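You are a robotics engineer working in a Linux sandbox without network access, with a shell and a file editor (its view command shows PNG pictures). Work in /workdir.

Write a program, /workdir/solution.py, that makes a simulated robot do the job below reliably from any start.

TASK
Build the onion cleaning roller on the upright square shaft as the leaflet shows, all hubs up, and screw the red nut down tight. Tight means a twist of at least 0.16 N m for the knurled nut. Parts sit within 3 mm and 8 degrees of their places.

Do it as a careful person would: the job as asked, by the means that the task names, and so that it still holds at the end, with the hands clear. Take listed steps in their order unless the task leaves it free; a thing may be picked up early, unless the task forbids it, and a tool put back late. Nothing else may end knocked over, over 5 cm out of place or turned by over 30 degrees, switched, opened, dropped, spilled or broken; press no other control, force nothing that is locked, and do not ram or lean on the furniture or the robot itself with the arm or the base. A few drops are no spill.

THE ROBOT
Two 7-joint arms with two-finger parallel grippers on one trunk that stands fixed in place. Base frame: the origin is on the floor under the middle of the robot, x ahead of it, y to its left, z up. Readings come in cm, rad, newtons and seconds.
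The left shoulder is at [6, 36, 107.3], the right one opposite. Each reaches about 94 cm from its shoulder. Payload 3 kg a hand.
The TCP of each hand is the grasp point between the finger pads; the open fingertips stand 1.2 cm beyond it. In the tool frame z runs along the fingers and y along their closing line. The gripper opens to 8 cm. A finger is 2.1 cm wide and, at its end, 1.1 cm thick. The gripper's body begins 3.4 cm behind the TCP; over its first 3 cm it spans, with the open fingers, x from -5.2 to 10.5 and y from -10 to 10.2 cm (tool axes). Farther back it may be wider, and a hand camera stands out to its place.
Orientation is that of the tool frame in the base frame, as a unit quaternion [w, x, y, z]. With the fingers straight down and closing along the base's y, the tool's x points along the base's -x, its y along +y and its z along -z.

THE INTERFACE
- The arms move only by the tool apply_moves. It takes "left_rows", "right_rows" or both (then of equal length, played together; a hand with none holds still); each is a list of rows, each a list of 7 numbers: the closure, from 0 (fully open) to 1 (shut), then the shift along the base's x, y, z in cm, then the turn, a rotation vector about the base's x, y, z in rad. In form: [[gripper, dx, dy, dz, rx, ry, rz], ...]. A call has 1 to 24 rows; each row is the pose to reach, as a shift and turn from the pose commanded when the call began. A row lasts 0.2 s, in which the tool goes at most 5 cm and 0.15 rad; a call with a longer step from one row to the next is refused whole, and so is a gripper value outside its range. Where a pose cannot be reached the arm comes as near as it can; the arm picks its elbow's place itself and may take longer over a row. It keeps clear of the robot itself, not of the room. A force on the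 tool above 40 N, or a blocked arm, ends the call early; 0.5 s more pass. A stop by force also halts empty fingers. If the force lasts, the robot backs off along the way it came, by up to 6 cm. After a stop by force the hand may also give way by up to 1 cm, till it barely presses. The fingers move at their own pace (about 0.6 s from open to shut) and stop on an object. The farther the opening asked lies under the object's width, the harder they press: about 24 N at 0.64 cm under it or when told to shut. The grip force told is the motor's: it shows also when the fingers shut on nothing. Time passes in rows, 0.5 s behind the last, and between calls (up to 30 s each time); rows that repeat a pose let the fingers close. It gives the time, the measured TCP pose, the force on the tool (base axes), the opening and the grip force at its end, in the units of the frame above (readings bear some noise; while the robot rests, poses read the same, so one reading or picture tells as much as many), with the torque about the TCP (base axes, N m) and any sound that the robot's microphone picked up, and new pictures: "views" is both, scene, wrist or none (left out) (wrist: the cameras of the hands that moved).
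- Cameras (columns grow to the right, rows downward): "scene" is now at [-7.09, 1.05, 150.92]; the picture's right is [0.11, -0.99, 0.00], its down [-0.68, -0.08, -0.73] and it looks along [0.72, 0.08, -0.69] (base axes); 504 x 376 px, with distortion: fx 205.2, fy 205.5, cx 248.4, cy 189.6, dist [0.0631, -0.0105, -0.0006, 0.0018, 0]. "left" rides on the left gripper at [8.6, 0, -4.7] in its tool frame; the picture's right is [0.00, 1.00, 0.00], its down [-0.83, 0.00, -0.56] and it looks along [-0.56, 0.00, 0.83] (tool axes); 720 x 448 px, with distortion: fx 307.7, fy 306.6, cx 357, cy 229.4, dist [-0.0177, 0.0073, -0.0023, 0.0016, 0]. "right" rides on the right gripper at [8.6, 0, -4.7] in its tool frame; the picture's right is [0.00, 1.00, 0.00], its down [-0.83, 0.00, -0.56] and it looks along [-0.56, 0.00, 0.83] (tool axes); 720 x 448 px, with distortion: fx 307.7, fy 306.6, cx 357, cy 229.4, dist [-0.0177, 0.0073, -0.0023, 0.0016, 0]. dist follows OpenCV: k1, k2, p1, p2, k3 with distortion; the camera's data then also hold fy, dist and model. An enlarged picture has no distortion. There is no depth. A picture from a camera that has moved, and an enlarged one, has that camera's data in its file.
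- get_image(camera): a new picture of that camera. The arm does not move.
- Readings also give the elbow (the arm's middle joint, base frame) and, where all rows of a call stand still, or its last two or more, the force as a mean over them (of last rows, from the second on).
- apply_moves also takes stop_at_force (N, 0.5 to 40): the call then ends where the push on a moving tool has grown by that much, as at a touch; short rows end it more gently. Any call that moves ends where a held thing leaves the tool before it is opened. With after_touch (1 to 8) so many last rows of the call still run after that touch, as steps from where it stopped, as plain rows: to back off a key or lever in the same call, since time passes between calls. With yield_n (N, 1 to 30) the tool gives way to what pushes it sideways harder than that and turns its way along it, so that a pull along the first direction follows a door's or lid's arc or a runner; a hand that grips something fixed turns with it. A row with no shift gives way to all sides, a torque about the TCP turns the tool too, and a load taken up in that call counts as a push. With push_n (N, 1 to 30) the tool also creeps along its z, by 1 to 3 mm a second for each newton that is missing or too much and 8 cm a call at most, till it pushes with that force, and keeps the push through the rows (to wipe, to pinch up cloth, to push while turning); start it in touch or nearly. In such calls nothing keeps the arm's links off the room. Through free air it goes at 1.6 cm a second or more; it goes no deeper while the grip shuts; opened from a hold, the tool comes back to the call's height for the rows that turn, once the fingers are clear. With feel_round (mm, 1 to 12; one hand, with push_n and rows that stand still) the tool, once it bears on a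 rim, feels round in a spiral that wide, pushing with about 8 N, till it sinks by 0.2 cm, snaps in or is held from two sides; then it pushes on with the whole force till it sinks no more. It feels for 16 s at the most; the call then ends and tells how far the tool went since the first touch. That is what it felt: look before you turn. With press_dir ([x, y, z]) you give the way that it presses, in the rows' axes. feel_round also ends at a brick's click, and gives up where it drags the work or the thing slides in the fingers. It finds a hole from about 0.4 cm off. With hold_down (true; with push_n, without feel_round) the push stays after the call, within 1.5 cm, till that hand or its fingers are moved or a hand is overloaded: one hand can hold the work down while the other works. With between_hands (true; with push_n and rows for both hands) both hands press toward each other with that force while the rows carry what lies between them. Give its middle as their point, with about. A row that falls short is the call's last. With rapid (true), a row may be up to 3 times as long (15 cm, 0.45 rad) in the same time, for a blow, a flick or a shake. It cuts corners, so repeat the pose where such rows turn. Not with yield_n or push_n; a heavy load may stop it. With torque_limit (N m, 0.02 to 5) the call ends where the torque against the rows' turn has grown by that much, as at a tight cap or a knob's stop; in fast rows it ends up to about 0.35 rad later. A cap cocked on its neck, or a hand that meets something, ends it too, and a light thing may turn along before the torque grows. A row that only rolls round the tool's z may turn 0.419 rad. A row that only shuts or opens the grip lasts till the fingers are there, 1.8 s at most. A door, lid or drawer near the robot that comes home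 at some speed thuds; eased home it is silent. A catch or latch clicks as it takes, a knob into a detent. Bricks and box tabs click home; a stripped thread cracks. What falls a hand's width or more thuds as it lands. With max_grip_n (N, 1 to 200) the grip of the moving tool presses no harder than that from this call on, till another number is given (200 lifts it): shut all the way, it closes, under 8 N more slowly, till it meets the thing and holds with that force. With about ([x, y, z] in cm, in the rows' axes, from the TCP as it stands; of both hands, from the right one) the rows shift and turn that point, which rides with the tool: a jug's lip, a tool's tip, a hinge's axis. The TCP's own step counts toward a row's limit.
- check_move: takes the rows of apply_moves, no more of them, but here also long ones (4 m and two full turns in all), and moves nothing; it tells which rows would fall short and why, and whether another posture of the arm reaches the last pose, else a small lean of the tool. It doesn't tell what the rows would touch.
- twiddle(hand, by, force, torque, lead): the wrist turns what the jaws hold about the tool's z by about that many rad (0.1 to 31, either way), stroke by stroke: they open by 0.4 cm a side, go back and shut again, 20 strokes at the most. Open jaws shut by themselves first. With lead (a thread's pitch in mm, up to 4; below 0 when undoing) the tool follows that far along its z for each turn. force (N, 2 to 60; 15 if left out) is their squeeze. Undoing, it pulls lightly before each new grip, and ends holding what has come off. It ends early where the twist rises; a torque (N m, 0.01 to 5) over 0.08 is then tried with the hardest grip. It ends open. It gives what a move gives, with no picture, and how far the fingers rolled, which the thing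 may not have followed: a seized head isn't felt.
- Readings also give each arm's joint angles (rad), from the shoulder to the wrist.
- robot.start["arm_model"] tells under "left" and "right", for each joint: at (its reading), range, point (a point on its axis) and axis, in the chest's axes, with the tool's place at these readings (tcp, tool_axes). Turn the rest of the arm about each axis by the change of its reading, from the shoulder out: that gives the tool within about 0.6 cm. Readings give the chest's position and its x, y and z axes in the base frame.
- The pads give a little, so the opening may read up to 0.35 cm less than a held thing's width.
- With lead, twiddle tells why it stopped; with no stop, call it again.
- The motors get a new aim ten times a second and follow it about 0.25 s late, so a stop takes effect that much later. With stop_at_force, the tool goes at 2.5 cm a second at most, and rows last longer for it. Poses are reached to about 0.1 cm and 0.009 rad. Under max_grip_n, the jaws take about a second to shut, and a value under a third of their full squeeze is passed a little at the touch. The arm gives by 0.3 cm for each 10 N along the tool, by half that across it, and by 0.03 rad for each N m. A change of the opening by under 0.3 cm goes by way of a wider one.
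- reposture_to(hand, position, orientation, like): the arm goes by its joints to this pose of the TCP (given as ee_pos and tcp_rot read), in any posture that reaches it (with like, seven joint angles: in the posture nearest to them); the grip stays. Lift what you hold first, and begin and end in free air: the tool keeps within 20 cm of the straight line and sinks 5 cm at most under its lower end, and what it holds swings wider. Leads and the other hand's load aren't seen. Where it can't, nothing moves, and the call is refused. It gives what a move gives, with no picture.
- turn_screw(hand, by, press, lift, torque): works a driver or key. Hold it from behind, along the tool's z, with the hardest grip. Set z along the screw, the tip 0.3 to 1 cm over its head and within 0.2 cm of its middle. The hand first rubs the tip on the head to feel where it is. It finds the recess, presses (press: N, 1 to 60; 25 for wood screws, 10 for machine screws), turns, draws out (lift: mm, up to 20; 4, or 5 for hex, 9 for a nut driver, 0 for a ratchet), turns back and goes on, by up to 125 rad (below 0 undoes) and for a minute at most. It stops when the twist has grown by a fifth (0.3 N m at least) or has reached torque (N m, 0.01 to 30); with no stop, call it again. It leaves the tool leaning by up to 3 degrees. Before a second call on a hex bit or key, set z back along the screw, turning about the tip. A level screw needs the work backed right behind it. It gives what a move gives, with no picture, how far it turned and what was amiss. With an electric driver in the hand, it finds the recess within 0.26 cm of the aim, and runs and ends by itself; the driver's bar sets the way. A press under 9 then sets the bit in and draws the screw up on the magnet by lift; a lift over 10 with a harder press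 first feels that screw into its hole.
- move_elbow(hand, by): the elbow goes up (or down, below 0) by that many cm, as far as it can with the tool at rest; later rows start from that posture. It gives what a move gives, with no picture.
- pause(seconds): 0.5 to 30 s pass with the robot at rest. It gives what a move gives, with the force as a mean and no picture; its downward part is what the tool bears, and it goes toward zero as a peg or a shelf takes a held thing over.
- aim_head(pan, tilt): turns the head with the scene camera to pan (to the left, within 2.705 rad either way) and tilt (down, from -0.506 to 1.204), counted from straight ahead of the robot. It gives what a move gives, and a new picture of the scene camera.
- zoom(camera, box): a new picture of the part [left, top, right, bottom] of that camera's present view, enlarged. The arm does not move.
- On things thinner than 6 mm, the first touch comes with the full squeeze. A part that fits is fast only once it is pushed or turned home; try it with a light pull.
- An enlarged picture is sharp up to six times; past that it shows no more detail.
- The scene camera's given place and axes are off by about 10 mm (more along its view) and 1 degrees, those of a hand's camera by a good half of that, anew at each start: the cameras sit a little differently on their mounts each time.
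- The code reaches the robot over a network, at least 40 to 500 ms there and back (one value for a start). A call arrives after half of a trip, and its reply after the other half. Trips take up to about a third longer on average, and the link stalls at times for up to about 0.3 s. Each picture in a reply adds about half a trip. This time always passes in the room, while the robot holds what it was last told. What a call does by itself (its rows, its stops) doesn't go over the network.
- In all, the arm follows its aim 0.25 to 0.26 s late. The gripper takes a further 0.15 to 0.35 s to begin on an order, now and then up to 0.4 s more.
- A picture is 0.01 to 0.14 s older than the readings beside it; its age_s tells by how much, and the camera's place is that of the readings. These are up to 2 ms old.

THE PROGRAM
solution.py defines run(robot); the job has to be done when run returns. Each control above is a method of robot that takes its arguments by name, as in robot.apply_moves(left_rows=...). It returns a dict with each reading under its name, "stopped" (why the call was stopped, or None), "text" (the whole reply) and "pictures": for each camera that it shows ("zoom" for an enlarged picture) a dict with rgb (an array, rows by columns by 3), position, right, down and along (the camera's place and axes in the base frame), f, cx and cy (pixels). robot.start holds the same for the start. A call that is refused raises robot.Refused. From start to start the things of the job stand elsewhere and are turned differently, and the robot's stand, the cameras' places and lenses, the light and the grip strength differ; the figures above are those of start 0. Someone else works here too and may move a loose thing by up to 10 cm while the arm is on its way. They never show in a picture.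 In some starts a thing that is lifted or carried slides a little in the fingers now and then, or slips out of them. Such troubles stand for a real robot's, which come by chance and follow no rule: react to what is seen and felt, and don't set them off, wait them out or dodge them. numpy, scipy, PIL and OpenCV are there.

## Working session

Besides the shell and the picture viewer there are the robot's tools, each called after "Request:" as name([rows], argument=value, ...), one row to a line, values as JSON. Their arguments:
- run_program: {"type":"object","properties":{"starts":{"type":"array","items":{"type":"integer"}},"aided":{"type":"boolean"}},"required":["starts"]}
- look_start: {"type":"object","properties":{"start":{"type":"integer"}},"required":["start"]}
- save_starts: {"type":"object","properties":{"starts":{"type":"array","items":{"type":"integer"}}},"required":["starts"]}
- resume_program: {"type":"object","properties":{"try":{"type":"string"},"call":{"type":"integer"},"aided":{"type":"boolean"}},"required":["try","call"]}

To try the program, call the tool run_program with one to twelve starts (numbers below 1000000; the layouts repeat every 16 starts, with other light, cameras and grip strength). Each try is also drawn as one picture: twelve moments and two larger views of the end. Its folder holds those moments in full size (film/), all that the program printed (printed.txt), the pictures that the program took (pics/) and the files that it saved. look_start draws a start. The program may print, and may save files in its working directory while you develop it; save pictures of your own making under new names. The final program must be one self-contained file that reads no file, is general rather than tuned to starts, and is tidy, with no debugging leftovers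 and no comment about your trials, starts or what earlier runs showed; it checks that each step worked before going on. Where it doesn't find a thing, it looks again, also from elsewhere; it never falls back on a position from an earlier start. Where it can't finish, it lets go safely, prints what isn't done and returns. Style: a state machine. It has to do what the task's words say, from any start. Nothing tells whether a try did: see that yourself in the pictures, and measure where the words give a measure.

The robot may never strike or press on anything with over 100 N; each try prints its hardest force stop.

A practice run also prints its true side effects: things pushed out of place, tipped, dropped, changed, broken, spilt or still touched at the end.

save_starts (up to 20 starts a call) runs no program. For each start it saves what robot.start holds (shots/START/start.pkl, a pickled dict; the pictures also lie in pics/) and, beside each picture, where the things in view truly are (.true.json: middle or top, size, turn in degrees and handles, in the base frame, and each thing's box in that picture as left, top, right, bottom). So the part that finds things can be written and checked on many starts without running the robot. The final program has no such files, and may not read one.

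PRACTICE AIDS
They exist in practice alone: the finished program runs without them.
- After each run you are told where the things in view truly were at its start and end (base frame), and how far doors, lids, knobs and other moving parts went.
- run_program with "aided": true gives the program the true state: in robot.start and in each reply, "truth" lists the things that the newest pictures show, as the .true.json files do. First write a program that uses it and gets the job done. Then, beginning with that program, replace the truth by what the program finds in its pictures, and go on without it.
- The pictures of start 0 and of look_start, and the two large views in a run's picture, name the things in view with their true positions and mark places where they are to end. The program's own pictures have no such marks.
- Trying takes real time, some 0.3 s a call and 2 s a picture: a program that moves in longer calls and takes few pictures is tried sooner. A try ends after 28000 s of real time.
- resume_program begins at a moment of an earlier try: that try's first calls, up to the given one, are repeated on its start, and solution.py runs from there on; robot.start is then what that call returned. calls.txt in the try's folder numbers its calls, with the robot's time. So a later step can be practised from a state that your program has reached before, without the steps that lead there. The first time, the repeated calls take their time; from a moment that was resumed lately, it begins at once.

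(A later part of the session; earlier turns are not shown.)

```bash
cd /workdir && ls -la . src dev runs && cat build.sh && cat src/10_base.py src/20_parts.py
```

```text
.:
total 108
drwxr-xr-x  9 agent agent  4096 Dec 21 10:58 .
drwxr-xr-x 22 root  root   4096 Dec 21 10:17 ..
-rwxr-xr-x  1 agent agent   390 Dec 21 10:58 build.sh
drwxr-xr-x  2 agent agent  4096 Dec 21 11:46 dev
-rw-r--r--  1 agent agent   725 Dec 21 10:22 mont.py
drwxr-xr-x  2 agent agent  4096 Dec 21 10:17 pics
drwxr-xr-x 10 agent agent  4096 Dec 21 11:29 runs
drwxr-xr-x 18 agent agent  4096 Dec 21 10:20 shots
-rw-r--r--  1 agent agent 65068 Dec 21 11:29 solution.py
drwxr-xr-x  2 agent agent  4096 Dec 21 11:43 src
drwxr-xr-x  3 agent agent  4096 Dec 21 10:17 start0
drwxr-xr-x  2 agent agent  4096 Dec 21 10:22 v

dev:
total 136
drwxr-xr-x 2 agent agent 4096 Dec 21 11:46 .
drwxr-xr-x 9 agent agent 4096 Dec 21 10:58 ..
-rw-r--r-- 1 agent agent  928 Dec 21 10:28 a1.py
-rw-r--r-- 1 agent agent 2187 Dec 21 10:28 a2.py
-rw-r--r-- 1 agent agent 1684 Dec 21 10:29 a3.py
-rw-r--r-- 1 agent agent 1964 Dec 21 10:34 a4.py
-rw-r--r-- 1 agent agent 2631 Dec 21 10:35 a5.py
-rw-r--r-- 1 agent agent 1449 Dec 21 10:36 a6.py
-rw-r--r-- 1 agent agent  992 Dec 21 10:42 a7.py
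-rw-r--r-- 1 agent agent  719 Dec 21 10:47 a8.py
-rw-r--r-- 1 agent agent  941 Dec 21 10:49 a9.py
-rw-r--r-- 1 agent agent 2025 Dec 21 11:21 common.py
-rw-r--r-- 1 agent agent 4574 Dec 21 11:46 debug.py
-rw-r--r-- 1 agent agent 1340 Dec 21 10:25 e1.py
-rw-r--r-- 1 agent agent 1308 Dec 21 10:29 e2.py
-rw-r--r-- 1 agent agent 1051 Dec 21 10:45 e3.py
-rw-r--r-- 1 agent agent  621 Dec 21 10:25 geo.py
-rw-r--r-- 1 agent agent 1233 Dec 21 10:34 kin.py
-rw-r--r-- 1 agent agent 2042 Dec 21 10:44 layouts.pkl
-rw-r--r-- 1 agent agent 2831 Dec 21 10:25 lib.py
-rw-r--r-- 1 agent agent 1515 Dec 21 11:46 resume.py
-rw-r--r-- 1 agent agent  532 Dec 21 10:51 t1.py
-rw-r--r-- 1 agent agent  984 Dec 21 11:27 t10.py
-rw-r--r-- 1 agent agent 1632 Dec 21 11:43 t11.py
-rw-r--r-- 1 agent agent  795 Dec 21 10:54 t2.py
-rw-r--r-- 1 agent agent  843 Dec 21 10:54 t3.py
-rw-r--r-- 1 agent agent 1368 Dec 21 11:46 t4.py
-rw-r--r-- 1 agent agent 1577 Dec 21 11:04 t5.py
-rw-r--r-- 1 agent agent  554 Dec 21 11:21 t6.py
-rw-r--r-- 1 agent agent 1462 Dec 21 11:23 t7.py
-rw-r--r-- 1 agent agent  193 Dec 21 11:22 t8.py
-rw-r--r-- 1 agent agent 2343 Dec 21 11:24 t9.py
-rw-r--r-- 1 agent agent  989 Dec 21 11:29 x1.py

runs:
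total 40
drwxr-xr-x 10 agent agent 4096 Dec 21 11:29 .
drwxr-xr-x  9 agent agent 4096 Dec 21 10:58 ..
drwxr-xr-x  3 agent agent 4096 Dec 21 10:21 002_start1
drwxr-xr-x  4 agent agent 4096 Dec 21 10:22 003_start0
drwxr-xr-x  4 agent agent 4096 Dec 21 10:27 004_start0
drwxr-xr-x  4 agent agent 4096 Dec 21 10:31 005_start0
drwxr-xr-x  4 agent agent 4096 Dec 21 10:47 006_start0
drwxr-xr-x  4 agent agent 4096 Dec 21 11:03 007_start0
drwxr-xr-x  4 agent agent 4096 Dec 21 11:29 008_start0
drwxr-xr-x  4 agent agent 4096 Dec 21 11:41 009_start0

src:
total 80
drwxr-xr-x 2 agent agent  4096 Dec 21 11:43 .
drwxr-xr-x 9 agent agent  4096 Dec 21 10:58 ..
-rw-r--r-- 1 agent agent 13271 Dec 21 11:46 10_base.py
-rw-r--r-- 1 agent agent 10458 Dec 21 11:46 20_parts.py
-rw-r--r-- 1 agent agent  8682 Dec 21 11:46 30_arm.py
-rw-r--r-- 1 agent agent  6680 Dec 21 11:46 40_plan.py
-rw-r--r-- 1 agent agent  4007 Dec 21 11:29 50_hand.py
-rw-r--r-- 1 agent agent 19205 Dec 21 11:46 60_job.py
#!/bin/sh
# build.sh [final]
cd /workdir
python3 - "$1" <<'P'
import sys, glob
s='\n\n'.join(open(f).read().rstrip('\n')+'\n' for f in sorted(glob.glob('src/*.py')))
if sys.argv[1]!='final': s+=open('dev/debug.py').read()
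if sys.argv[1] not in ('final',''): s+=open(sys.argv[1]).read()
open('solution.py','w').write(s); compile(s,'solution.py','exec'); print(len(s.splitlines()),'lines')
P
"""Builds the onion cleaning roller on its shaft and screws the knurled nut down.

The hand cameras are calibrated on the four screws of the shaft's base plate. Each part is
then found, gripped from above, measured in the fingers, threaded on the shaft and let go to
slide home. Lengths are in cm, angles in rad, all in the robot's base frame.
"""
from collections import Counter
from dataclasses import dataclass
from enum import Enum, auto

import cv2
import numpy as np
from scipy.optimize import least_squares
from scipy.spatial.transform import Rotation


# ----------------------------------------------------------------------------- the kit

@dataclass(frozen=True)
class Kind:
    """A kind of part; heights count from its underside."""
    name: str
    colour: str
    radius: float
    height: float
    grip_radius: float
    shoulder: float     # the fingertips stay above this height
    face: float         # the radius at which its top face shows its colour
    square: bool        # whether its bore is square


BEARING = Kind("ball bearing", "red", 2.1, 1.2, 2.1, 0.0, 1.5, False)
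FLANGE = Kind("end flange", "dark", 2.9, 1.3, 1.5, 0.33, 1.3, True)
BLUE = Kind("blue star", "blue", 4.1, 1.8, 1.6, 0.8, 1.3, True)
YELLOW = Kind("yellow star", "yellow", 4.1, 1.8, 1.6, 0.8, 1.3, True)
SPACER = Kind("white spacer", "pale", 1.5, 1.1, 1.5, 0.0, 1.3, False)
PULLEY = Kind("drive pulley", "yellow", 2.6, 1.6, 2.6, 0.0, 1.9, True)
NUT = Kind("knurled nut", "red", 1.6, 1.6, 1.6, 0.3, 1.0, False)
KINDS = (BEARING, FLANGE, BLUE, YELLOW, SPACER, PULLEY, NUT)
STEPS = (BEARING, FLANGE, BLUE, SPACER, YELLOW, SPACER, BLUE, SPACER, YELLOW, SPACER, BLUE,
         FLANGE, BEARING, SPACER, PULLEY, NUT)

# The base plate and its shaft; heights count from the table.
PLATE_HALF, PLATE_TOP = 5.4, 1.0
SCREW_HALF, SCREW_TOP = 4.2, 1.25
SEAT, SQUARE_TOP, STUD_TOP = 2.4, 22.9, 24.9
THREAD_PITCH_MM, TWIST = 1.25, 0.26
CORNERS = np.array([[1, 1, 0], [-1, 1, 0], [-1, -1, 0], [1, -1, 0]], float)

# The leaflet's board, and its drawings as (across, up the board, +1 yellow or -1 blue).
BOARD_WIDTH, BOARD_LENGTH, BOARD_LEAN = 42.0, 30.4, np.radians(30)
DRAWINGS = ((-16.2, 4.5, 1), (14.0, 4.0, 1), (12.1, 4.0, -1), (15.9, 4.0, -1), (-16.3, 8.5, 1),
            (-8.1, 10.7, -1), (-8.1, 8.4, 1), (-0.2, 8.4, -1), (-16.2, 17.4, 1), (-16.2, 14.9, -1),
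            (-8.2, 15.3, 1), (-0.1, 17.4, -1), (-0.1, 15.0, 1), (7.9, 15.3, -1), (15.9, 17.4, 1),
            (15.9, 14.9, -1), (7.9, 24.0, -1), (15.9, 21.7, -1))

# The gripper, in its tool frame.
FINGERTIP, FINGER_HALF, PALM, OPENING = 1.2, 1.05, 3.4, 8.0
CAMERA_PLACE = np.array([8.58, 0.0, -4.66])
CAMERA_AXES = np.array([[0, 1, 0], [-0.8267, 0, -0.5626], [-0.5626, 0, 0.8267]]).T
DOWN = np.diag([-1.0, 1.0, -1.0])
UP = np.array([0.0, 0.0, 1.0])
HANDS = ("left", "right")


# ----------------------------------------------------------------------------- geometry

def turn(vector):
    """Rotation matrices of rotation vectors."""
    vector = np.asarray(vector, float)
    flat = Rotation.from_rotvec(vector.reshape(-1, 3)).as_matrix()
    return flat.reshape(vector.shape[:-1] + (3, 3))


def turn_z(angle):
    return turn(np.multiply.outer(angle, UP))


def rotation_vector(matrix):
    flat = Rotation.from_matrix(matrix.reshape(-1, 3, 3)).as_rotvec()
    return flat.reshape(matrix.shape[:-2] + (3,))


def wrap(angle, period=2 * np.pi):
    return (angle + period / 2) % period - period / 2


def tool_axes(pose):
    """Tool axes of poses (x, y, z, yaw, roll, lean); a positive lean raises the camera."""
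    angles = np.asarray(pose, float)[..., 3:]
    flat = Rotation.from_euler("ZXY", angles.reshape(-1, 3)).as_matrix() @ DOWN
    return flat.reshape(angles.shape[:-1] + (3, 3))


def pose_of(position, axes):
    return np.r_[position, Rotation.from_matrix(axes @ DOWN).as_euler("ZXY")]


def raised(pose, by):
    return pose + np.r_[0, 0, by, 0, 0, 0]


def level_grid(centre, half, step):
    """Points of a level square, rows along x and columns along y."""
    ticks = np.arange(-round(half / step), round(half / step) + 1) * step
    x, y = np.meshgrid(ticks, ticks, indexing="ij")
    return np.asarray(centre, float) + np.stack([x, y, 0 * x], -1)


def ramp(value, low, high):
    return np.clip((value - low) / (high - low), 0, 1).astype(np.float32)


def ring_mean(image, inner, outer, step):
    """The mean of a map over a ring round each of its points."""
    reach = int(outer / step) + 1
    radius = np.hypot(*np.mgrid[-reach:reach + 1, -reach:reach + 1]) * step
    kernel = ramp(radius, inner - step / 2, inner + step / 2) * ramp(radius, outer + step / 2,
                                                                     outer - step / 2)
    return cv2.filter2D(image, -1, kernel / kernel.sum(), borderType=cv2.BORDER_CONSTANT)


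def peak(score):
    return np.unravel_index(np.argmax(score), score.shape)


# ----------------------------------------------------------------------------- pictures

class View:
    """A picture with its camera; mount is the camera's shift and turn from its given place."""

    def __init__(self, picture, mount=np.zeros(6)):
        self.picture = picture
        self.log = np.log(np.asarray(picture["rgb"], np.float32) + 10)
        axes = np.array([picture["right"], picture["down"], picture["along"]], float).T
        self.given_axes = Rotation.from_matrix(axes).as_matrix()
        self.given_place = np.array(picture["position"], float)
        self.focal = np.array([picture["f"], picture.get("fy", picture["f"])], float)
        self.middle = np.array([picture["cx"], picture["cy"]], float)
        self.size = np.array(self.log.shape[1::-1])
        self.remount(mount)

    def remount(self, mount):
        self.place = self.given_place + self.given_axes @ mount[:3]
        self.axes = self.given_axes @ turn(mount[3:])

    def tool(self):
        """The TCP and the tool's axes of the hand that took the picture."""
        axes = Rotation.from_matrix(self.given_axes @ CAMERA_AXES.T).as_matrix()
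        return self.given_place - axes @ CAMERA_PLACE, axes

    def fingers(self, opening):
        """The pixels that the hand's own fingers cover."""
        tcp, axes = self.tool()
        mask = np.zeros(self.log.shape[:2], np.uint8)
        profile = ((-0.05, 1.3), (1.3, 1.3), (3.0, -3.0), (0.1, -3.0))
        for side in (-1, 1):
            corners = np.array([(x, side * (opening / 2 + y), z) for x in (-1.1, 1.1) for y, z in profile])
            pixels = self.project(tcp + corners @ axes.T).astype(np.int32)
            cv2.fillConvexPoly(mask, cv2.convexHull(pixels), 1)
        return mask > 0

    def project(self, points):
        local = (points - self.place) @ self.axes
        flat = np.clip(local[..., :2] / np.maximum(local[..., 2:], 1e-3), -1.7, 1.7)
        if self.picture.get("dist") is not None:
            k1, k2, p1, p2, k3 = self.picture["dist"]
            x, y = flat[..., 0], flat[..., 1]
            r = x * x + y * y
            gain = 1 + r * (k1 + r * (k2 + r * k3))
            flat = np.stack([x * gain + 2 * p1 * x * y + p2 * (r + 2 * x * x),
                             y * gain + p1 * (r + 2 * y * y) + 2 * p2 * x * y], -1)
        return flat * self.focal + self.middle

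    def shows(self, points):
        pixel = self.project(points)
        return np.all((pixel >= 1) & (pixel <= self.size - 2), -1)

    def sample(self, points, image=None):
        """The picture's log colours, or a map of the same size, at a 2-D array of points."""
        pixel = self.project(points).astype(np.float32)
        return cv2.remap(self.log if image is None else image, pixel, None, cv2.INTER_LINEAR)

    def tint(self, window):
        """Log colours against the median of their surroundings."""
        rgb = np.ascontiguousarray(self.picture["rgb"], np.uint8)
        return self.log - np.log(cv2.medianBlur(rgb, window | 1).astype(np.float32) + 10)


def tealness(tint):
    red, green, blue = np.moveaxis(tint, -1, 0)
    return ramp(green - red, 0.12, 0.24) * ramp(np.abs(blue - green - 0.05), 0.3, 0.18)


def yellowness(tint):
    return (tint[..., 0] + tint[..., 1]) / 2 - tint[..., 2]


def find_plate(views):
    """The rough middle of the teal base plate's top, or None."""
    step, best, found = 0.5, 0.6, None
    maps = [tealness(view.tint(view.size[0] // 5)) for view in views]
    for height in np.arange(56.0, 96.0, 2.0):
        grid = level_grid([55, 0, height], 75, step)
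        score = 0
        for view, teal in zip(views, maps):
            flat = view.sample(grid, teal)
            score = score + np.maximum(ring_mean(flat, 3.2, 5.2, step) - ring_mean(flat, 8, 10, step)
                                       - ring_mean(flat, 0, 2.3, step) / 2 - 0.3, 0)
        if score.max() > best:
            best, found = score.max(), grid[peak(score)]
    return found


def find_screws(view, middle):
    """Pixels of the base plate's screws, each with its direction from the plate's middle."""
    step = 0.035
    grid = level_grid(middle, 9.5, step)
    flat, shown = view.sample(grid), view.shows(grid)
    rim = shown & (np.abs(grid - middle).max(-1) > 7)
    if rim.sum() < 2000:
        return []
    teal = (tealness(cv2.GaussianBlur(flat, (0, 0), 2) - np.median(flat[rim], 0)) > 0.5) & shown
    teal = cv2.morphologyEx(teal.astype(np.uint8), cv2.MORPH_OPEN, np.ones((11, 11), np.uint8))
    count, labels, stats, _ = cv2.connectedComponentsWithStats(teal)
    large = [k for k in range(1, count) if stats[k, cv2.CC_STAT_AREA] * step ** 2 > 12]
    if not large:
        return []
    box = cv2.minAreaRect(np.argwhere(np.isin(labels, large)).astype(np.float32))
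    if max(abs(side * step / (2 * PLATE_HALF) - 1) for side in box[1]) > 0.2:
        return []
    grey = flat.mean(-1)
    socket = ring_mean(grey, 0.3, 0.46, step) - ring_mean(grey, 0, 0.22, step)
    screws = []
    for corner in cv2.boxPoints(box):
        arm = corner - box[0]
        row, column = np.round(box[0] + arm * SCREW_HALF / PLATE_HALF).astype(int) - 14
        window = socket[max(row, 0):row + 29, max(column, 0):column + 29]
        if window.shape != (29, 29) or window.max() < 0.15:
            continue
        weight = np.maximum(window - 0.7 * window.max(), 0)
        spot = np.einsum("ij,ijk->k", weight, grid[row:row + 29, column:column + 29]) / weight.sum()
        around = teal[max(row - 8, 0):row + 37, max(column - 8, 0):column + 37].mean()
        if around > 0.25 and max(abs(i - 14) for i in peak(window)) < 12:
            screws.append((np.arctan2(arm[1], arm[0]), view.project(spot)))
    return screws


def calibrate(sightings, middle):
    """Fits a camera's mount to its (view, screws) of the plate.

    Returns the mount, the middle of the screws, the plate's yaw and the misfit in pixels.
    """
    yaw = wrap(sightings[0][1][0][0] - np.pi / 4, np.pi / 2)

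    def misfit(guess):
        errors = []
        for view, screws in sightings:
            view.remount(guess[:6])
            index = [round((angle - yaw - np.pi / 4) / (np.pi / 2)) % 4 for angle, _ in screws]
            points = guess[6:9] + (CORNERS[index] * SCREW_HALF) @ turn_z(guess[9]).T
            error = view.project(points) - [pixel for _, pixel in screws]
            errors.extend((error - 0.8 * error.mean(0)).ravel())    # the arm's own error is common
        return np.r_[errors, guess[:3] * 0.15, guess[3:6] * 5]

    first = least_squares(misfit, np.r_[np.zeros(6), middle, yaw])
    fit = least_squares(misfit, first.x, loss="cauchy", f_scale=0.4)
    return fit.x[:6], fit.x[6:9], fit.x[9], np.median(np.abs(fit.fun[:-6]))


def board_points(board, across, up):
    """Points on the leaflet's board; board is the middle of its foot and the yaw it leans to."""
    back = np.array([np.cos(board[3]), np.sin(board[3]), 0])
    slope = back * np.sin(BOARD_LEAN) + UP * np.cos(BOARD_LEAN)
    return board[:3] + np.multiply.outer(across, np.cross(back, UP)) + np.multiply.outer(up, slope)


def find_board(views, foot, near=None):
    """Where the leaflet stands, by the blue and yellow of its drawings; near is an earlier guess."""
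    maps = [np.clip(cv2.GaussianBlur(yellowness(view.tint(41)), (0, 0), 1.5), -0.2, 0.2) / 0.2
            for view in views]
    if near is None:
        step, grid, yaws = 0.5, level_grid(foot, 70, 0.5), np.radians(np.arange(0, 360, 1.5))
    else:
        step, grid = 0.25, level_grid(np.r_[near[:2], foot[2]], 30, 0.25)
        yaws = near[3] + np.radians(np.arange(-6, 6.1, 0.75))
    layers = {}
    for _, up, _ in DRAWINGS:
        points = grid + UP * up * np.cos(BOARD_LEAN)
        layers[up] = (sum(view.sample(points, tint) for view, tint in zip(views, maps))
                      / np.maximum(sum(view.shows(points) for view in views), 2)).astype(np.float32)
    best, found = 0.2 * len(DRAWINGS), near
    for yaw in yaws:
        score = 0
        for across, up, sign in DRAWINGS:
            shift = board_points(np.r_[0, 0, 0, yaw], across, up) / step
            warp = np.array([[1, 0, -shift[1]], [0, 1, -shift[0]]])
            score = score + sign * cv2.warpAffine(layers[up], warp, grid.shape[:2])
        if score.max() > best:
            best, found = score.max(), np.r_[grid[peak(score)], yaw]
    return found
# ----------------------------------------------------------------------------- finding parts

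@dataclass(eq=False)
class Part:
    """A loose part; place is the middle of its underside."""
    kind: Kind
    place: np.ndarray
    score: float = 0.0
    axes: np.ndarray = None


def colour_maps(tint):
    """How much each point has each colour of the kit, from its log colours against the table's."""
    bright, yellow = tint.mean(-1), yellowness(tint)
    red = tint[..., 0] - tint[..., 1]
    plain = ramp(np.abs(yellow), 0.3, 0.15) * ramp(np.abs(red), 0.22, 0.12)
    return {
        "blue": ramp(-yellow, 0.25, 0.5),
        "yellow": ramp(yellow, 0.3, 0.55) * ramp(red / np.maximum(yellow, 0.1), 0.9, 0.6),
        "red": ramp(red, 0.15, 0.35) * ramp(red / np.maximum(yellow, 0.1), 0.7, 1.1),
        "dark": ramp(-bright, 0.3, 0.55) * ramp(np.abs(yellow), 0.4, 0.25) * ramp(red, 0.3, 0.2),
        "pale": plain * ramp(bright, -0.55, -0.35),
    }


def table_tint(view, centre, half, step, sample_at):
    """A level grid, its log colours against the table's round sample_at, and what is in view."""
    grid = level_grid(centre, half, step)
    around = level_grid(sample_at, 11, 0.5)
    seen = view.shows(around) & (np.abs(around - sample_at).max(-1) > 4)
    if seen.sum() < 100:
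        return grid, np.zeros(grid.shape, np.float32), np.zeros(grid.shape[:2], bool)
    colours = view.sample(around)[seen]
    light = colours[colours.mean(-1) >= np.percentile(colours.mean(-1), 30)]
    return grid, view.sample(grid) - np.median(light, 0), view.shows(grid)


def part_scores(tint, shown, step):
    """For each kind, a map of how well a part with its middle at each point fits the colours."""
    maps = {name: value * shown for name, value in colour_maps(tint).items()}

    def mean(name, inner, outer):
        return ring_mean(maps[name], inner, outer, step)

    def alone(radius):
        return ramp(mean("pale", radius + 0.7, radius + 1.4), 0.3, 0.6)

    def star(colour):
        arms = mean(colour, 2.9, 3.7)
        return ((mean(colour, 1.1, 2.3) - mean(colour, 4.6, 5.4) - mean(colour, 0, 0.4) / 8)
                * ramp(arms, 0.12, 0.25) * ramp(arms, 0.95, 0.8) * alone(4.1))

    bright = tint.mean(-1)
    sectors = []
    for angle in np.arange(12) * np.pi / 6:
        def shifted(radius):
            warp = np.array([[1, 0, radius * np.cos(angle) / step],
                             [0, 1, radius * np.sin(angle) / step]])
            return cv2.warpAffine(bright, warp, bright.shape[::-1])
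        sectors.append(shifted(1.25) - (shifted(0.6) + shifted(2.0)) / 2)
    white_ring = np.sort(sectors, 0)[1:7].mean(0)
    return {
        BLUE: star("blue"),
        YELLOW: star("yellow"),
        PULLEY: (mean("yellow", 1.2, 2.4) - 2.5 * mean("yellow", 3.1, 3.9)) * alone(2.6),
        FLANGE: (mean("dark", 0, 2.7) - mean("dark", 3.3, 4.0)) * alone(2.9),
        NUT: (mean("red", 0.55, 1.3) - 2 * mean("red", 1.9, 2.6)) * alone(1.6),
        BEARING: 1.2 * (mean("red", 1.35, 1.7) - 1.5 * mean("red", 0, 1.0)
                        - mean("red", 2.3, 3.0)) * alone(2.1),
        SPACER: (white_ring / (np.abs(white_ring) + 0.06) * alone(1.5)
                 * ramp(mean("pale", 1.05, 1.45), 0.6, 0.9)),
    }


def find_parts(view, room, centre, half, sample_at, opening):
    """The loose parts that a picture shows on the table within half of centre."""
    step = 0.15
    grid, tint, shown = table_tint(view, np.r_[centre[:2], room.table + 1.2], half + 6, step, sample_at)
    shown &= ~room.hidden(view.place, grid) & (view.sample(grid, np.uint8(view.fingers(opening))) == 0)
    inside = np.abs(grid - centre)[..., :2].max(-1) < half
    found = []
    for kind, score in part_scores(tint, shown, step).items():
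        score = score * inside
        for _ in range(8):
            index = peak(score)
            if score[index] < 0.62:
                break
            found.append(Part(kind, np.r_[grid[index][:2], room.table], score[index]))
            score = score * (np.linalg.norm(grid - grid[index], axis=-1) > 1.6 * kind.radius)
    return distinct(found)


def distinct(parts, older=()):
    """The best of each group of sightings that would overlap; older ones give way to all others."""
    kept = []
    for part in [*sorted(parts, key=lambda part: -part.score), *older]:
        if all(np.linalg.norm(part.place - other.place) > 0.6 * (part.kind.radius + other.kind.radius)
               for other in kept):
            kept.append(part)
    return kept


def colour_shares(view, kind, places):
    """How much of the near side of its top face has the part's colour, were it at each place."""
    colours = view.log[::4, ::4].reshape(-1, 3)
    light = np.median(colours[colours.mean(1) >= np.percentile(colours.mean(1), 40)], 0)
    toward = view.place - places[0]
    angles = np.arctan2(toward[1], toward[0]) + np.linspace(-1.6, 1.6, 21)
    ring = np.c_[kind.face * np.cos(angles), kind.face * np.sin(angles), kind.height + 0 * angles]
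    return colour_maps(view.sample(places[:, None] + ring) - light)[kind.colour].mean(1)


# ----------------------------------------------------------------------------- measuring parts

STAR_ARM = np.array([(0.92, -1.76), (1.68, -2.15), (2.61, -2.40), (3.46, -2.27), (3.65, -2.07),
                     (3.61, -1.85), (2.77, -1.60), (2.22, -1.30), (1.80, -0.91)])


def edge(corners, height, face, hole=False, spacing=0.22):
    """Rows of point, tangent, face normal and wall normal along an anticlockwise level outline."""
    rows = []
    for start, end in zip(corners[:-1], corners[1:]):
        length = np.linalg.norm(end - start)
        along = (end - start) / length
        wall = np.zeros(2) if hole else np.array([along[1], -along[0]])
        count = max(1, round(length / spacing))
        for share in (np.arange(count) + 0.5) / count:
            rows.append([np.r_[start + share * (end - start), height], np.r_[along, 0],
                         face * UP, np.r_[wall, 0]])
    return rows


def circle(radius, height, face, hole=False):
    angles = np.linspace(0, 2 * np.pi, 41)
    return edge(radius * np.c_[np.cos(angles), np.sin(angles)], height, face, hole, spacing=9)


def square_hole(height):
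    corners = CORNERS[[0, 1, 2, 3, 0], :2] * 0.765
    return edge(corners, height, 1, True, 0.11) + edge(corners, 0, -1, True, 0.11)


def star_edges():
    rows = square_hole(1.8) + circle(1.575, 1.8, 1)
    for angle in np.arange(8) * np.pi / 4:
        arm = STAR_ARM @ turn_z(angle)[:2, :2].T
        rows += edge(arm, 0.8, 1, spacing=0.5) + edge(arm, 0, -1, spacing=0.5)
    return rows


OUTLINES = {kind: np.array(rows, np.float32) for kind, rows in {
    BEARING: (circle(2.02, 1.2, 1) + circle(2.04, 0, -1) + circle(1.75, 1.2, 1, True)
              + circle(1.26, 1.2, 1, True) + circle(1.04, 1.2, 1, True)),
    FLANGE: square_hole(1.3) + circle(1.5, 1.3, 1) + circle(2.88, 0.33, 1) + circle(2.87, 0, -1),
    BLUE: star_edges(),
    YELLOW: star_edges(),
    SPACER: circle(1.46, 1.1, 1) + circle(1.45, 0, -1) + circle(1.04, 1.1, 1, True),
    PULLEY: square_hole(1.6) + circle(2.56, 1.6, 1) + circle(2.55, 0, -1),
    NUT: circle(1.49, 1.6, 1) + circle(1.48, 0.5, -1) + circle(0.42, 1.6, 1, True),
}.items()}


def edge_map(view, blur, hidden):
    """The picture's edge tensor at a blur in pixels, scaled to steps of log colour."""
    smooth = cv2.GaussianBlur(view.log, (0, 0), blur)
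    scale = np.hypot(blur, 1.2) * 2.5 / 8
    across, down = (cv2.Sobel(smooth, -1, *order) * scale for order in ((1, 0), (0, 1)))
    tensor = np.stack([(across * across - down * down).mean(-1), (2 * across * down).mean(-1)], -1)
    return (tensor * (~hidden)[..., None]).astype(np.float32)


def edge_scores(view, tensor, kind, places, axes):
    """How well the outline lies on the picture's edges, for many poses of a part."""
    eye = np.einsum("nji,nj->ni", axes, view.place - places).astype(np.float32)
    point, tangent, face, wall = np.moveaxis(OUTLINES[kind], 1, 0)
    visible = np.zeros((len(places), len(point)), bool)
    for normal in (face, wall):
        visible |= eye @ normal.T > np.sum(point * normal, -1) + 0.1
    to_world = np.swapaxes(axes, 1, 2)
    pixel = view.project(point @ to_world + places[:, None])
    along = view.project((point + 0.02 * tangent) @ to_world + places[:, None]) - pixel
    along /= np.linalg.norm(along, axis=-1, keepdims=True) + 1e-9
    value = cv2.remap(tensor, pixel.astype(np.float32), None, cv2.INTER_LINEAR)
    step = np.sqrt(np.maximum(value[..., 0] * (along[..., 1] ** 2 - along[..., 0] ** 2)
                              - value[..., 1] * 2 * along[..., 0] * along[..., 1], 0))
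    return np.sum(step / (step + 0.12) * visible, 1) / np.maximum(visible.sum(1), 1)


def fit_part(view, kind, place, axes, spread, frame=np.eye(3), hidden=None):
    """Finds a part's pose near a guess by laying its outline on the picture's edges.

    spread bounds the shifts along the frame's axes, the tilts about its x and y and the spin
    about the part's own axis. Returns the middle of its underside, its axes and the score.
    """
    random = np.random.default_rng(0)
    spread = np.asarray(spread, float) * np.r_[np.ones(5), kind.square]
    hidden = np.zeros(view.log.shape[:2], bool) if hidden is None else hidden
    pixels_per_cm = view.focal[0] / np.linalg.norm(view.place - place)
    middle = place + axes[:, 2] * kind.height / 2

    def poses(guesses):
        turned = turn(guesses[:, 3:5] @ frame[:, :2].T) @ axes @ turn_z(guesses[:, 5])
        return middle + guesses[:, :3] @ frame.T - turned[:, :, 2] * kind.height / 2, turned

    guesses = random.uniform(-1, 1, (4000, 6)) * spread
    for blur in (0.1, 0.08, 0.06, 0.045, 0.035, 0.028, 0.022, 0.018, 0.015, 0.015, 0.015, 0.015):
        tensor = edge_map(view, max(blur * pixels_per_cm, 0.7), hidden)
        scores = edge_scores(view, tensor, kind, *poses(guesses))
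        best = guesses[np.argsort(-scores)[:40]]
        pick = random.integers(0, 40, (3, 500))
        jitter = random.normal(0, blur, (500, 6)) * [0.5, 0.5, 0.5, 0.25, 0.25, 0.3]
        stride = (best[pick[1]] - best[pick[2]]) * random.uniform(0, 0.7, (500, 1))
        guesses = np.r_[best, best[pick[0] // 2] + stride + jitter]
        guesses[:, :5] = np.clip(guesses[:, :5], -spread[:5], spread[:5])
        guesses[:, 5] *= kind.square
    places, turned = poses(best[:1])
    return places[0], turned[0], scores.max()
```

```bash
cd /workdir && cat src/30_arm.py src/40_plan.py src/50_hand.py
```

```text
# ----------------------------------------------------------------------------- the room and the arms

def box_distance(points, half):
    """Distance from points, given in a box's own frame, to the box."""
    beyond = np.abs(points) - half
    return np.linalg.norm(np.maximum(beyond, 0), axis=-1) + np.minimum(beyond.max(-1), 0)


def post_distance(points, foot, radius, height):
    """Distance from points to an upright cylinder."""
    local = points - foot
    return box_distance(np.stack([np.hypot(local[..., 0], local[..., 1]), local[..., 2]], -1),
                        np.array([radius, height]))


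class Room:
    """What is known of the table: the shaft with its stack, the leaflet and the loose parts."""

    def __init__(self, foot, board):
        self.foot = foot
        self.yaw = 0.0
        self.board = board
        self.stack = SEAT
        self.stack_radius = 2.9
        self.parts = []

    @property
    def table(self):
        return self.foot[2]

    @property
    def back(self):
        """The level direction from the table's front to its back."""
        return np.array([np.cos(self.board[3]), np.sin(self.board[3]), 0])

    @property
    def middle(self):
        return self.foot + 8 * self.back

    def on_shaft(self, height):
        return self.foot + UP * height

    def board_frame(self):
        origin = board_points(self.board, 0.0, 0.0)
        across, up = (board_points(self.board, *unit) - origin for unit in np.eye(2))
        return origin + up * BOARD_LENGTH / 2, np.c_[across, up, np.cross(across, up)]

    def fixture_distance(self, points):
        """Distance from points to the shaft and what is on it."""
        return np.minimum(post_distance(points, self.foot, 1.0, STUD_TOP),
                          post_distance(points, self.foot, self.stack_radius, self.stack))

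    def board_distance(self, points):
        """Distance from points to the leaflet, and to the wall taken to stand close behind it."""
        middle, axes = self.board_frame()
        half = np.array([BOARD_WIDTH / 2, BOARD_LENGTH / 2, 0.3])
        behind = (points - self.board[:3]) @ self.back
        return np.minimum(box_distance((points - middle) @ axes + [0, 0, 0.3], half), 20 - behind)

    def clutter_distance(self, points, but=None):
        """Distance from points to the base plate and the loose parts."""
        distance = box_distance((points - self.foot) @ turn_z(self.yaw),
                                np.array([PLATE_HALF, PLATE_HALF, SCREW_TOP]))
        for part in self.parts:
            if part is not but:
                distance = np.minimum(distance, post_distance(points, part.place, part.kind.radius,
                                                              part.kind.height))
        return distance

    def is_free(self, places, part):
        """Whether the part could lie at all these places with room round it."""
        places = places + UP * 0.5
        distance = np.minimum(self.clutter_distance(places, part), self.board_distance(places))
        return distance.min() > part.kind.radius + 0.5

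    def hidden(self, eye, points):
        """Which points near the table lie on the base plate, or behind the leaflet or the stack."""
        covered = np.abs((points - self.foot) @ turn_z(self.yaw))[..., :2].max(-1) < 2.5
        middle, axes = self.board_frame()
        start, end = (eye - middle) @ axes, (points - middle) @ axes
        share = start[2] / np.where(start[2] == end[..., 2], 1e-9, start[2] - end[..., 2])
        crossing = start[:2] + share[..., None] * (end[..., :2] - start[:2])
        covered |= ((share > 0) & (share < 1.03)
                    & np.all(np.abs(crossing) < [BOARD_WIDTH / 2, BOARD_LENGTH / 2 + 0.5], -1))
        for height in np.arange(SEAT, min(STUD_TOP + 0.5, eye[2] - self.table - 1), 0.7):
            share = (self.table + height - eye[2]) / (points[..., 2:] - eye[2])
            crossing = eye + share * (points - eye) - self.foot
            radius = self.stack_radius + 0.3 if height < self.stack else 1.0
            covered |= np.hypot(crossing[..., 0], crossing[..., 1]) < radius
        return covered


# Balls (x, y, z, radius) that cover the hand, in the tool frame.
HAND_BALLS = np.array(
    [(0, y, z, 2.2) for y in np.linspace(-8.3, 8.3, 9) for z in (-5.2, -7.8, -10.4)]
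    + [(-4, y, z, 1.9) for y in (-1, 1) for z in (-4.8, -7)]
    + [(9, 0, -5.6, 2.3), (6, 0, -7.2, 1.2), (4, 0, -8.2, 1.2), (0, 0, -13, 5), (0, 6, -12.5, 3.2),
       (0, -6, -12.5, 3.2), (0, 0, -19.7, 6), (0, 0, -23.7, 6)], float)
# Balls (along the wrist's axis, along the forearm, radius) that cover the forearm, from the wrist.
FOREARM_BALLS = np.array([(0, 0, 5.5), (4, 0, 5.5), (7.5, 0, 5.5), (9.5, -5, 4), (9, -8, 4),
                          (8.5, -11, 4), (8, -14, 4.2), (5, -18, 5), (0, -22, 6), (0, -28, 6)], float)


def finger_balls(opening):
    """Balls that cover both fingers."""
    one = [(x, 0.55, z, 0.55) for x in (-0.6, 0, 0.6) for z in (0.65, -0.2)]
    one += [(0, 1.0, -1.3, 1.2), (0, 1.5, -2.6, 1.4)]
    return np.array([(x, side * (y + opening / 2), z, r) for x, y, z, r in one for side in (-1, 1)])


def part_balls(kind, place, axes):
    """Balls that cover a part with this pose."""
    angles = np.arange(8) * np.pi / 4
    ring = np.c_[np.cos(angles), np.sin(angles), 0 * angles] * (kind.radius - 0.9)
    return np.c_[place + (ring + UP * kind.height / 2) @ axes.T, np.full(8, 1.0)]


class Arm:
    """One arm's kinematics, for many postures at a time."""

    def __init__(self, start, hand):
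        model = start["arm_model"][hand]
        chest, origin = np.array(start["chest axes"]).T, np.array(start["chest position"])
        self.inward = 1.0 if hand == "right" else -1.0
        self.zero, self.limits = np.array(model["at"]), np.array(model["range"])
        self.points = np.array(model["point"]) @ chest.T + origin
        self.axes = np.array(model["axis"]) @ chest.T
        self.axes /= np.linalg.norm(self.axes, axis=1, keepdims=True)
        self.tcp = chest @ model["tcp"] + origin
        self.tool = Rotation.from_matrix(chest @ np.array(model["tool_axes"]).T).as_matrix()
        self.shoulder = self.points[1]

    def forward(self, joints):
        """The TCP, the tool's axes, and each joint's point and axis."""
        turns = turn(self.axes * (joints - self.zero)[..., None])
        rotation, shift = np.tile(np.eye(3), (len(joints), 1, 1)), np.zeros((len(joints), 3))
        points, axes = [], []
        for index, (point, axis) in enumerate(zip(self.points, self.axes)):
            points.append(rotation @ point + shift)
            axes.append(rotation @ axis)
            rotation = rotation @ turns[:, index]
            shift = points[-1] - rotation @ point
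        return rotation @ self.tcp + shift, rotation @ self.tool, np.stack(points, 1), np.stack(axes, 1)

    def toward(self, joints, poses):
        """The least joint motion toward poses, as the arm itself moves."""
        tcp, tool, points, axes = self.forward(joints)
        jacobian = np.concatenate([np.cross(axes, tcp[:, None] - points) / 100, axes], -1)
        error = np.c_[(poses[:, :3] - tcp) / 100,
                      rotation_vector(tool_axes(poses) @ np.swapaxes(tool, 1, 2))]
        normal = np.swapaxes(jacobian, 1, 2) @ jacobian + 1e-5 * np.eye(6)
        change = (jacobian @ np.linalg.solve(normal, error[..., None]))[..., 0]
        return joints + change / np.maximum(np.abs(change).max(1, keepdims=True) / 0.4, 1)

    def balls(self, joints, in_hand):
        """Centres and radii of the balls that cover the arm; in_hand come first."""
        tcp, tool, points, axes = self.forward(joints)
        hand = np.r_[in_hand, HAND_BALLS]
        forearm = points[:, 4] - points[:, 3]
        along = axes[:, 4] * np.sign(np.sum(axes[:, 4] * forearm, -1, keepdims=True))
        centres = [tcp[:, None] + hand[:, :3] @ np.swapaxes(tool, 1, 2),
                   points[:, 4, None] + FOREARM_BALLS[:, :1] * self.inward * axes[:, 5, None]
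                   + FOREARM_BALLS[:, 1:2] * along[:, None],
                   points[:, 3, None] + np.array([[-6], [0], [6]]) * axes[:, 3, None]]
        return np.concatenate(centres, 1), np.r_[hand[:, 3], FOREARM_BALLS[:, 2], 6.5, 6.5, 6.5]

    def slack(self, joints, poses):
        """How far the postures are from the joints' ends and from a stretched arm, in rad."""
        tcp = self.forward(joints)[0]
        ends = np.minimum(joints - self.limits[:, 0], self.limits[:, 1] - joints).min(1)
        reached = np.linalg.norm(tcp - poses[:, :3], axis=1) < 0.8
        return np.where(reached, np.minimum(ends - 0.12, joints[:, 3] - 0.62), -1.0)
# ----------------------------------------------------------------------------- planning

TRAVEL = STUD_TOP + 5.5     # the TCP's height over the table when it crosses the shaft
HOVER = 7.0                 # how far the hand stands off a part while it looks at it
FINGER_GAP = 0.7            # between each open finger and the part
LEANS = (0.0, 0.2, 0.4, 0.6, 0.75)


def leg(start, end, stride, swing):
    """Evenly spaced poses from start, left out, to end, with steps of at most stride and swing."""
    change = end - start
    steps = max(np.linalg.norm(change[..., :3], axis=-1).max() / stride,
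                np.linalg.norm(change[..., 3:], axis=-1).max() / swing, 1)
    return [start + change * share for share in np.linspace(0, 1, int(np.ceil(steps)) + 1)[1:]]


def backed_off(poses, by):
    """Poses drawn back along the tool's own axis."""
    shift = tool_axes(poses)[..., 2] * by
    return poses - np.concatenate([shift, 0 * shift], -1)


def aloft(poses, height):
    """Poses lifted straight up to a height, where they lie under it."""
    lifted = np.array(poses, float)
    lifted[..., 2] = np.maximum(lifted[..., 2], height)
    return lifted


def grip_poses(kind, place, yaws, leans):
    """Poses that hold a part by the fingertips, with their lowest corners just over its shoulder."""
    poses = np.c_[np.zeros((len(yaws), 3)), yaws, 0 * yaws, leans]
    across = -0.9 * leans
    height = max(kind.shoulder + 0.15, 0.25) + (FINGER_HALF - np.abs(across)) * np.abs(np.sin(leans))
    tip = np.c_[across, 0 * across, FINGERTIP + 0 * across]
    poses[:, :3] = place + np.outer(height, UP) - np.einsum("nij,nj->ni", tool_axes(poses), tip)
    return poses


def hook_poses(kind, place, yaws, leans, sides):
    """Poses that dip the edge of one open finger into a part's bore."""
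    poses = np.c_[np.zeros((len(yaws), 3)), yaws, 0 * yaws, leans]
    tip = np.c_[0.15 - FINGER_HALF + 0 * sides, sides * (OPENING / 2 + 0.55), FINGERTIP + 0 * sides]
    poses[:, :3] = place + UP * (kind.height - 0.4) - np.einsum("nij,nj->ni", tool_axes(poses), tip)
    return poses


def viewpoints(points, yaws, tilts, aims, heights):
    """Poses whose camera, at heights over the points, sees them along aims in its own frame."""
    tools = turn(tilts) @ turn_z(yaws) @ DOWN
    rays = np.einsum("nij,nj->ni", tools @ CAMERA_AXES, aims)
    places = points + rays * (heights / np.minimum(rays[:, 2], -0.1))[:, None] - tools @ CAMERA_PLACE
    poses = np.c_[places, Rotation.from_matrix(tools @ DOWN).as_euler("ZXY")]
    poses[:, 3] = yaws + wrap(poses[:, 3] - yaws)
    return poses


def information(poses, points):
    """What seeing the points from each pose tells of the camera's mount and of their own place."""
    tools = tool_axes(poses)
    axes = tools @ CAMERA_AXES
    local = (points - (poses[:, :3] + tools @ CAMERA_PLACE)[:, None]) @ axes
    square = np.sum(local ** 2, -1)[..., None, None]
    across = (np.eye(3) - local[..., None] * local[..., None, :] / square) / np.sqrt(square)
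    slopes = np.concatenate([across, np.cross(across, local[..., None, :]) / 10,
                             across @ np.swapaxes(axes, 1, 2)[:, None]], -1)
    return np.einsum("npij,npik->njk", slopes, slopes) / 3e-4 ** 2


def combinations(*choices):
    return tuple(grid.ravel() for grid in np.meshgrid(*choices))


class Rehearsal:
    """Plays many ways of one arm in thought, and drops those that are tight or out of reach."""

    def __init__(self, hand, room, idle, costs):
        self.arm, self.room, self.idle = hand.arm, room, idle
        self.costs = np.array(costs, float)
        self.alive = np.arange(len(self.costs))
        self.joints = np.tile(hand.joints, (len(self.costs), 1))
        self.ways = [np.tile(hand.pose, (len(self.costs), 1))]
        self.least = np.full(len(self.costs), 1.5)
        self.floors = None

    def clearance(self, joints, in_hand, part, on_shaft):
        """The least room to spare round the arm; part is the one that it may touch."""
        centres, radii = self.arm.balls(joints, in_hand)
        room, bulk = self.room, np.arange(len(radii)) >= len(in_hand)
        height = centres[..., 2] - room.table
        spare = np.minimum(room.board_distance(centres) - 1.2, np.where(bulk, height - 1.0, np.inf))
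        spare = np.minimum(spare, np.linalg.norm(centres - self.idle, axis=-1) - 17)
        if not on_shaft:
            spare = np.minimum(spare, room.fixture_distance(centres) - 0.8)
        low = height - radii < 4
        spare[low] = np.minimum(spare[low], room.clutter_distance(centres[low], part) - 0.25)
        return (spare - radii).min(1)

    def margins(self, joints, poses, *what):
        return np.c_[self.clearance(joints, *what), 6 * self.arm.slack(joints, poses)]

    def go(self, poses, in_hand, part=None, on_shaft=False):
        """Adds a straight leg to each way; no way may get tighter than the arm stands now."""
        start, end = self.ways[-1], np.broadcast_to(poses, self.ways[-1].shape)
        self.ways.append(end)
        if not len(self.alive) or np.abs(end - start).max() < 1e-6:
            return self
        what = in_hand, part, on_shaft
        if self.floors is None:
            self.floors = np.minimum(self.margins(self.joints[:1], start[:1], *what) - 0.1, 0)
        for step in leg(start, end, 3.5, 0.25):
            before, target = self.joints[self.alive], step[self.alive]
            joints = self.arm.toward(self.arm.toward(before, target), target)
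            margins = self.margins(joints, target, *what)
            self.joints[self.alive] = joints
            self.costs[self.alive] += 0.15 * np.linalg.norm(joints - before, axis=1)
            self.least[self.alive] = np.minimum(self.least[self.alive], margins.min(1))
            self.alive = self.alive[np.all(margins > self.floors, 1)]
            if not len(self.alive):
                break
        return self

    def travel(self, poses, in_hand, part=None):
        """Adds a way to poses: straight where they are near, else over the shaft's height."""
        start, height = self.ways[-1], self.room.table + TRAVEL
        near = (np.linalg.norm((poses - start) * [1, 1, 1, 8, 8, 8], axis=-1) < 5)[:, None]
        self.go(np.where(near, start, aloft(start, height)), in_hand, part)
        self.go(np.where(near, start, aloft(poses, height)), in_hand, part)
        return self.go(poses, in_hand, part)

    def best(self):
        """The waypoints of the cheapest way, or None."""
        if not len(self.alive):
            return None
        index = self.alive[np.argmin((self.costs - self.least)[self.alive])]
        return [poses[index] for poses in self.ways[1:]]
# ----------------------------------------------------------------------------- one hand

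class Hand:
    """Moves one hand and takes its pictures."""

    def __init__(self, robot, name):
        self.robot, self.name = robot, name
        self.arm = Arm(robot.start, name)
        self.mount = np.zeros(6)
        self.shaft = None       # the shaft's foot and yaw as this hand's camera measured them
        self.closure = 0.0
        self.pose = np.zeros(6)
        self.read(robot.start)

    def locate(self, position, axes):
        pose = pose_of(position, axes)
        pose[3] = self.pose[3] + wrap(pose[3] - self.pose[3])
        self.pose = pose

    def read(self, reply):
        w, x, y, z = reply[f"{self.name}_tcp_rot"]
        self.locate(reply[f"{self.name}_ee_pos"], Rotation.from_quat([x, y, z, w]).as_matrix())
        self.joints = np.array(reply[f"{self.name}_joint angles"], float)
        self.opening = reply[f"{self.name}_gripper_width"]
        self.force = np.array(reply[f"{self.name}_wrist_force"], float)
        return reply

    def yaws(self, step):
        """Yaws that span the range of the wrist's last joint."""
        sense = np.sign(self.arm.forward(self.joints[None])[3][0, 6, 2])
        middle = round(sense * (self.arm.limits[6].mean() - self.joints[6]) / step)
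        return self.pose[3] + step * (middle + np.arange(-round(3.6 / step), round(3.6 / step) + 1))

    def play(self, poses, **options):
        poses = np.array(poses)
        turns = rotation_vector(tool_axes(poses) @ tool_axes(self.pose).T)
        rows = np.c_[np.full(len(poses), self.closure), poses[:, :3] - self.pose[:3], turns]
        reply = self.read(self.robot.apply_moves(**{f"{self.name}_rows": rows.tolist()}, **options))
        if not reply["stopped"] and np.abs((self.pose - poses[-1]) * [1, 1, 1, 10, 10, 10]).max() < 0.3:
            self.pose = poses[-1]
        return reply

    def follow(self, waypoints, stride=4.0, **options):
        """Goes through the waypoints in straight legs; tells whether it got to the last one."""
        left = [pose for pose, before in zip(waypoints, [self.pose, *waypoints])
                if np.abs(pose - before).max() > 0.002]
        while left:
            poses = []
            while left and len(poses) < 20:
                steps = leg(poses[-1] if poses else self.pose, left[0], stride, 0.135)
                if len(poses) + len(steps) <= 20:
                    steps.append(left.pop(0))
                poses = (poses + steps)[:20]
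            poses += poses[-1:] * (0 if left or options else 2)     # lets the arm come to rest
            if self.play(poses, **options)["stopped"] or np.linalg.norm((self.pose - poses[-1])[:3]) > 1:
                return False
        return True

    def aim_fingers(self, opening):
        """Sets the opening for the moves that follow."""
        self.closure = float(np.clip(1 - opening / OPENING, 0, 1))

    def set_fingers(self, opening):
        self.aim_fingers(opening)
        self.play([self.pose])

    def view(self, picture):
        view = View(picture, self.mount)
        self.locate(*view.tool())
        return view

    def look(self):
        return self.view(self.robot.get_image(camera=self.name)["pictures"][self.name])

    def look_close(self, point, span):
        """An enlarged picture that shows span cm, top to bottom, round a point."""
        lens = self.robot.start["pictures"][self.name]
        size = np.array(np.shape(lens["rgb"])[1::-1])
        local = ((point - self.pose[:3]) @ tool_axes(self.pose) - CAMERA_PLACE) @ CAMERA_AXES
        local = (local - self.mount[:3]) @ turn(self.mount[3:])
        half = np.clip(span / 2 * lens["f"] / local[2], 38, size[1] / 2 - 2) * np.array([1.6, 1])
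        middle = np.clip(local[:2] / local[2] * lens["f"] + [lens["cx"], lens["cy"]], half, size - half)
        box = np.r_[middle - half, middle + half].tolist()
        return self.view(self.robot.zoom(camera=self.name, box=box)["pictures"]["zoom"])
```

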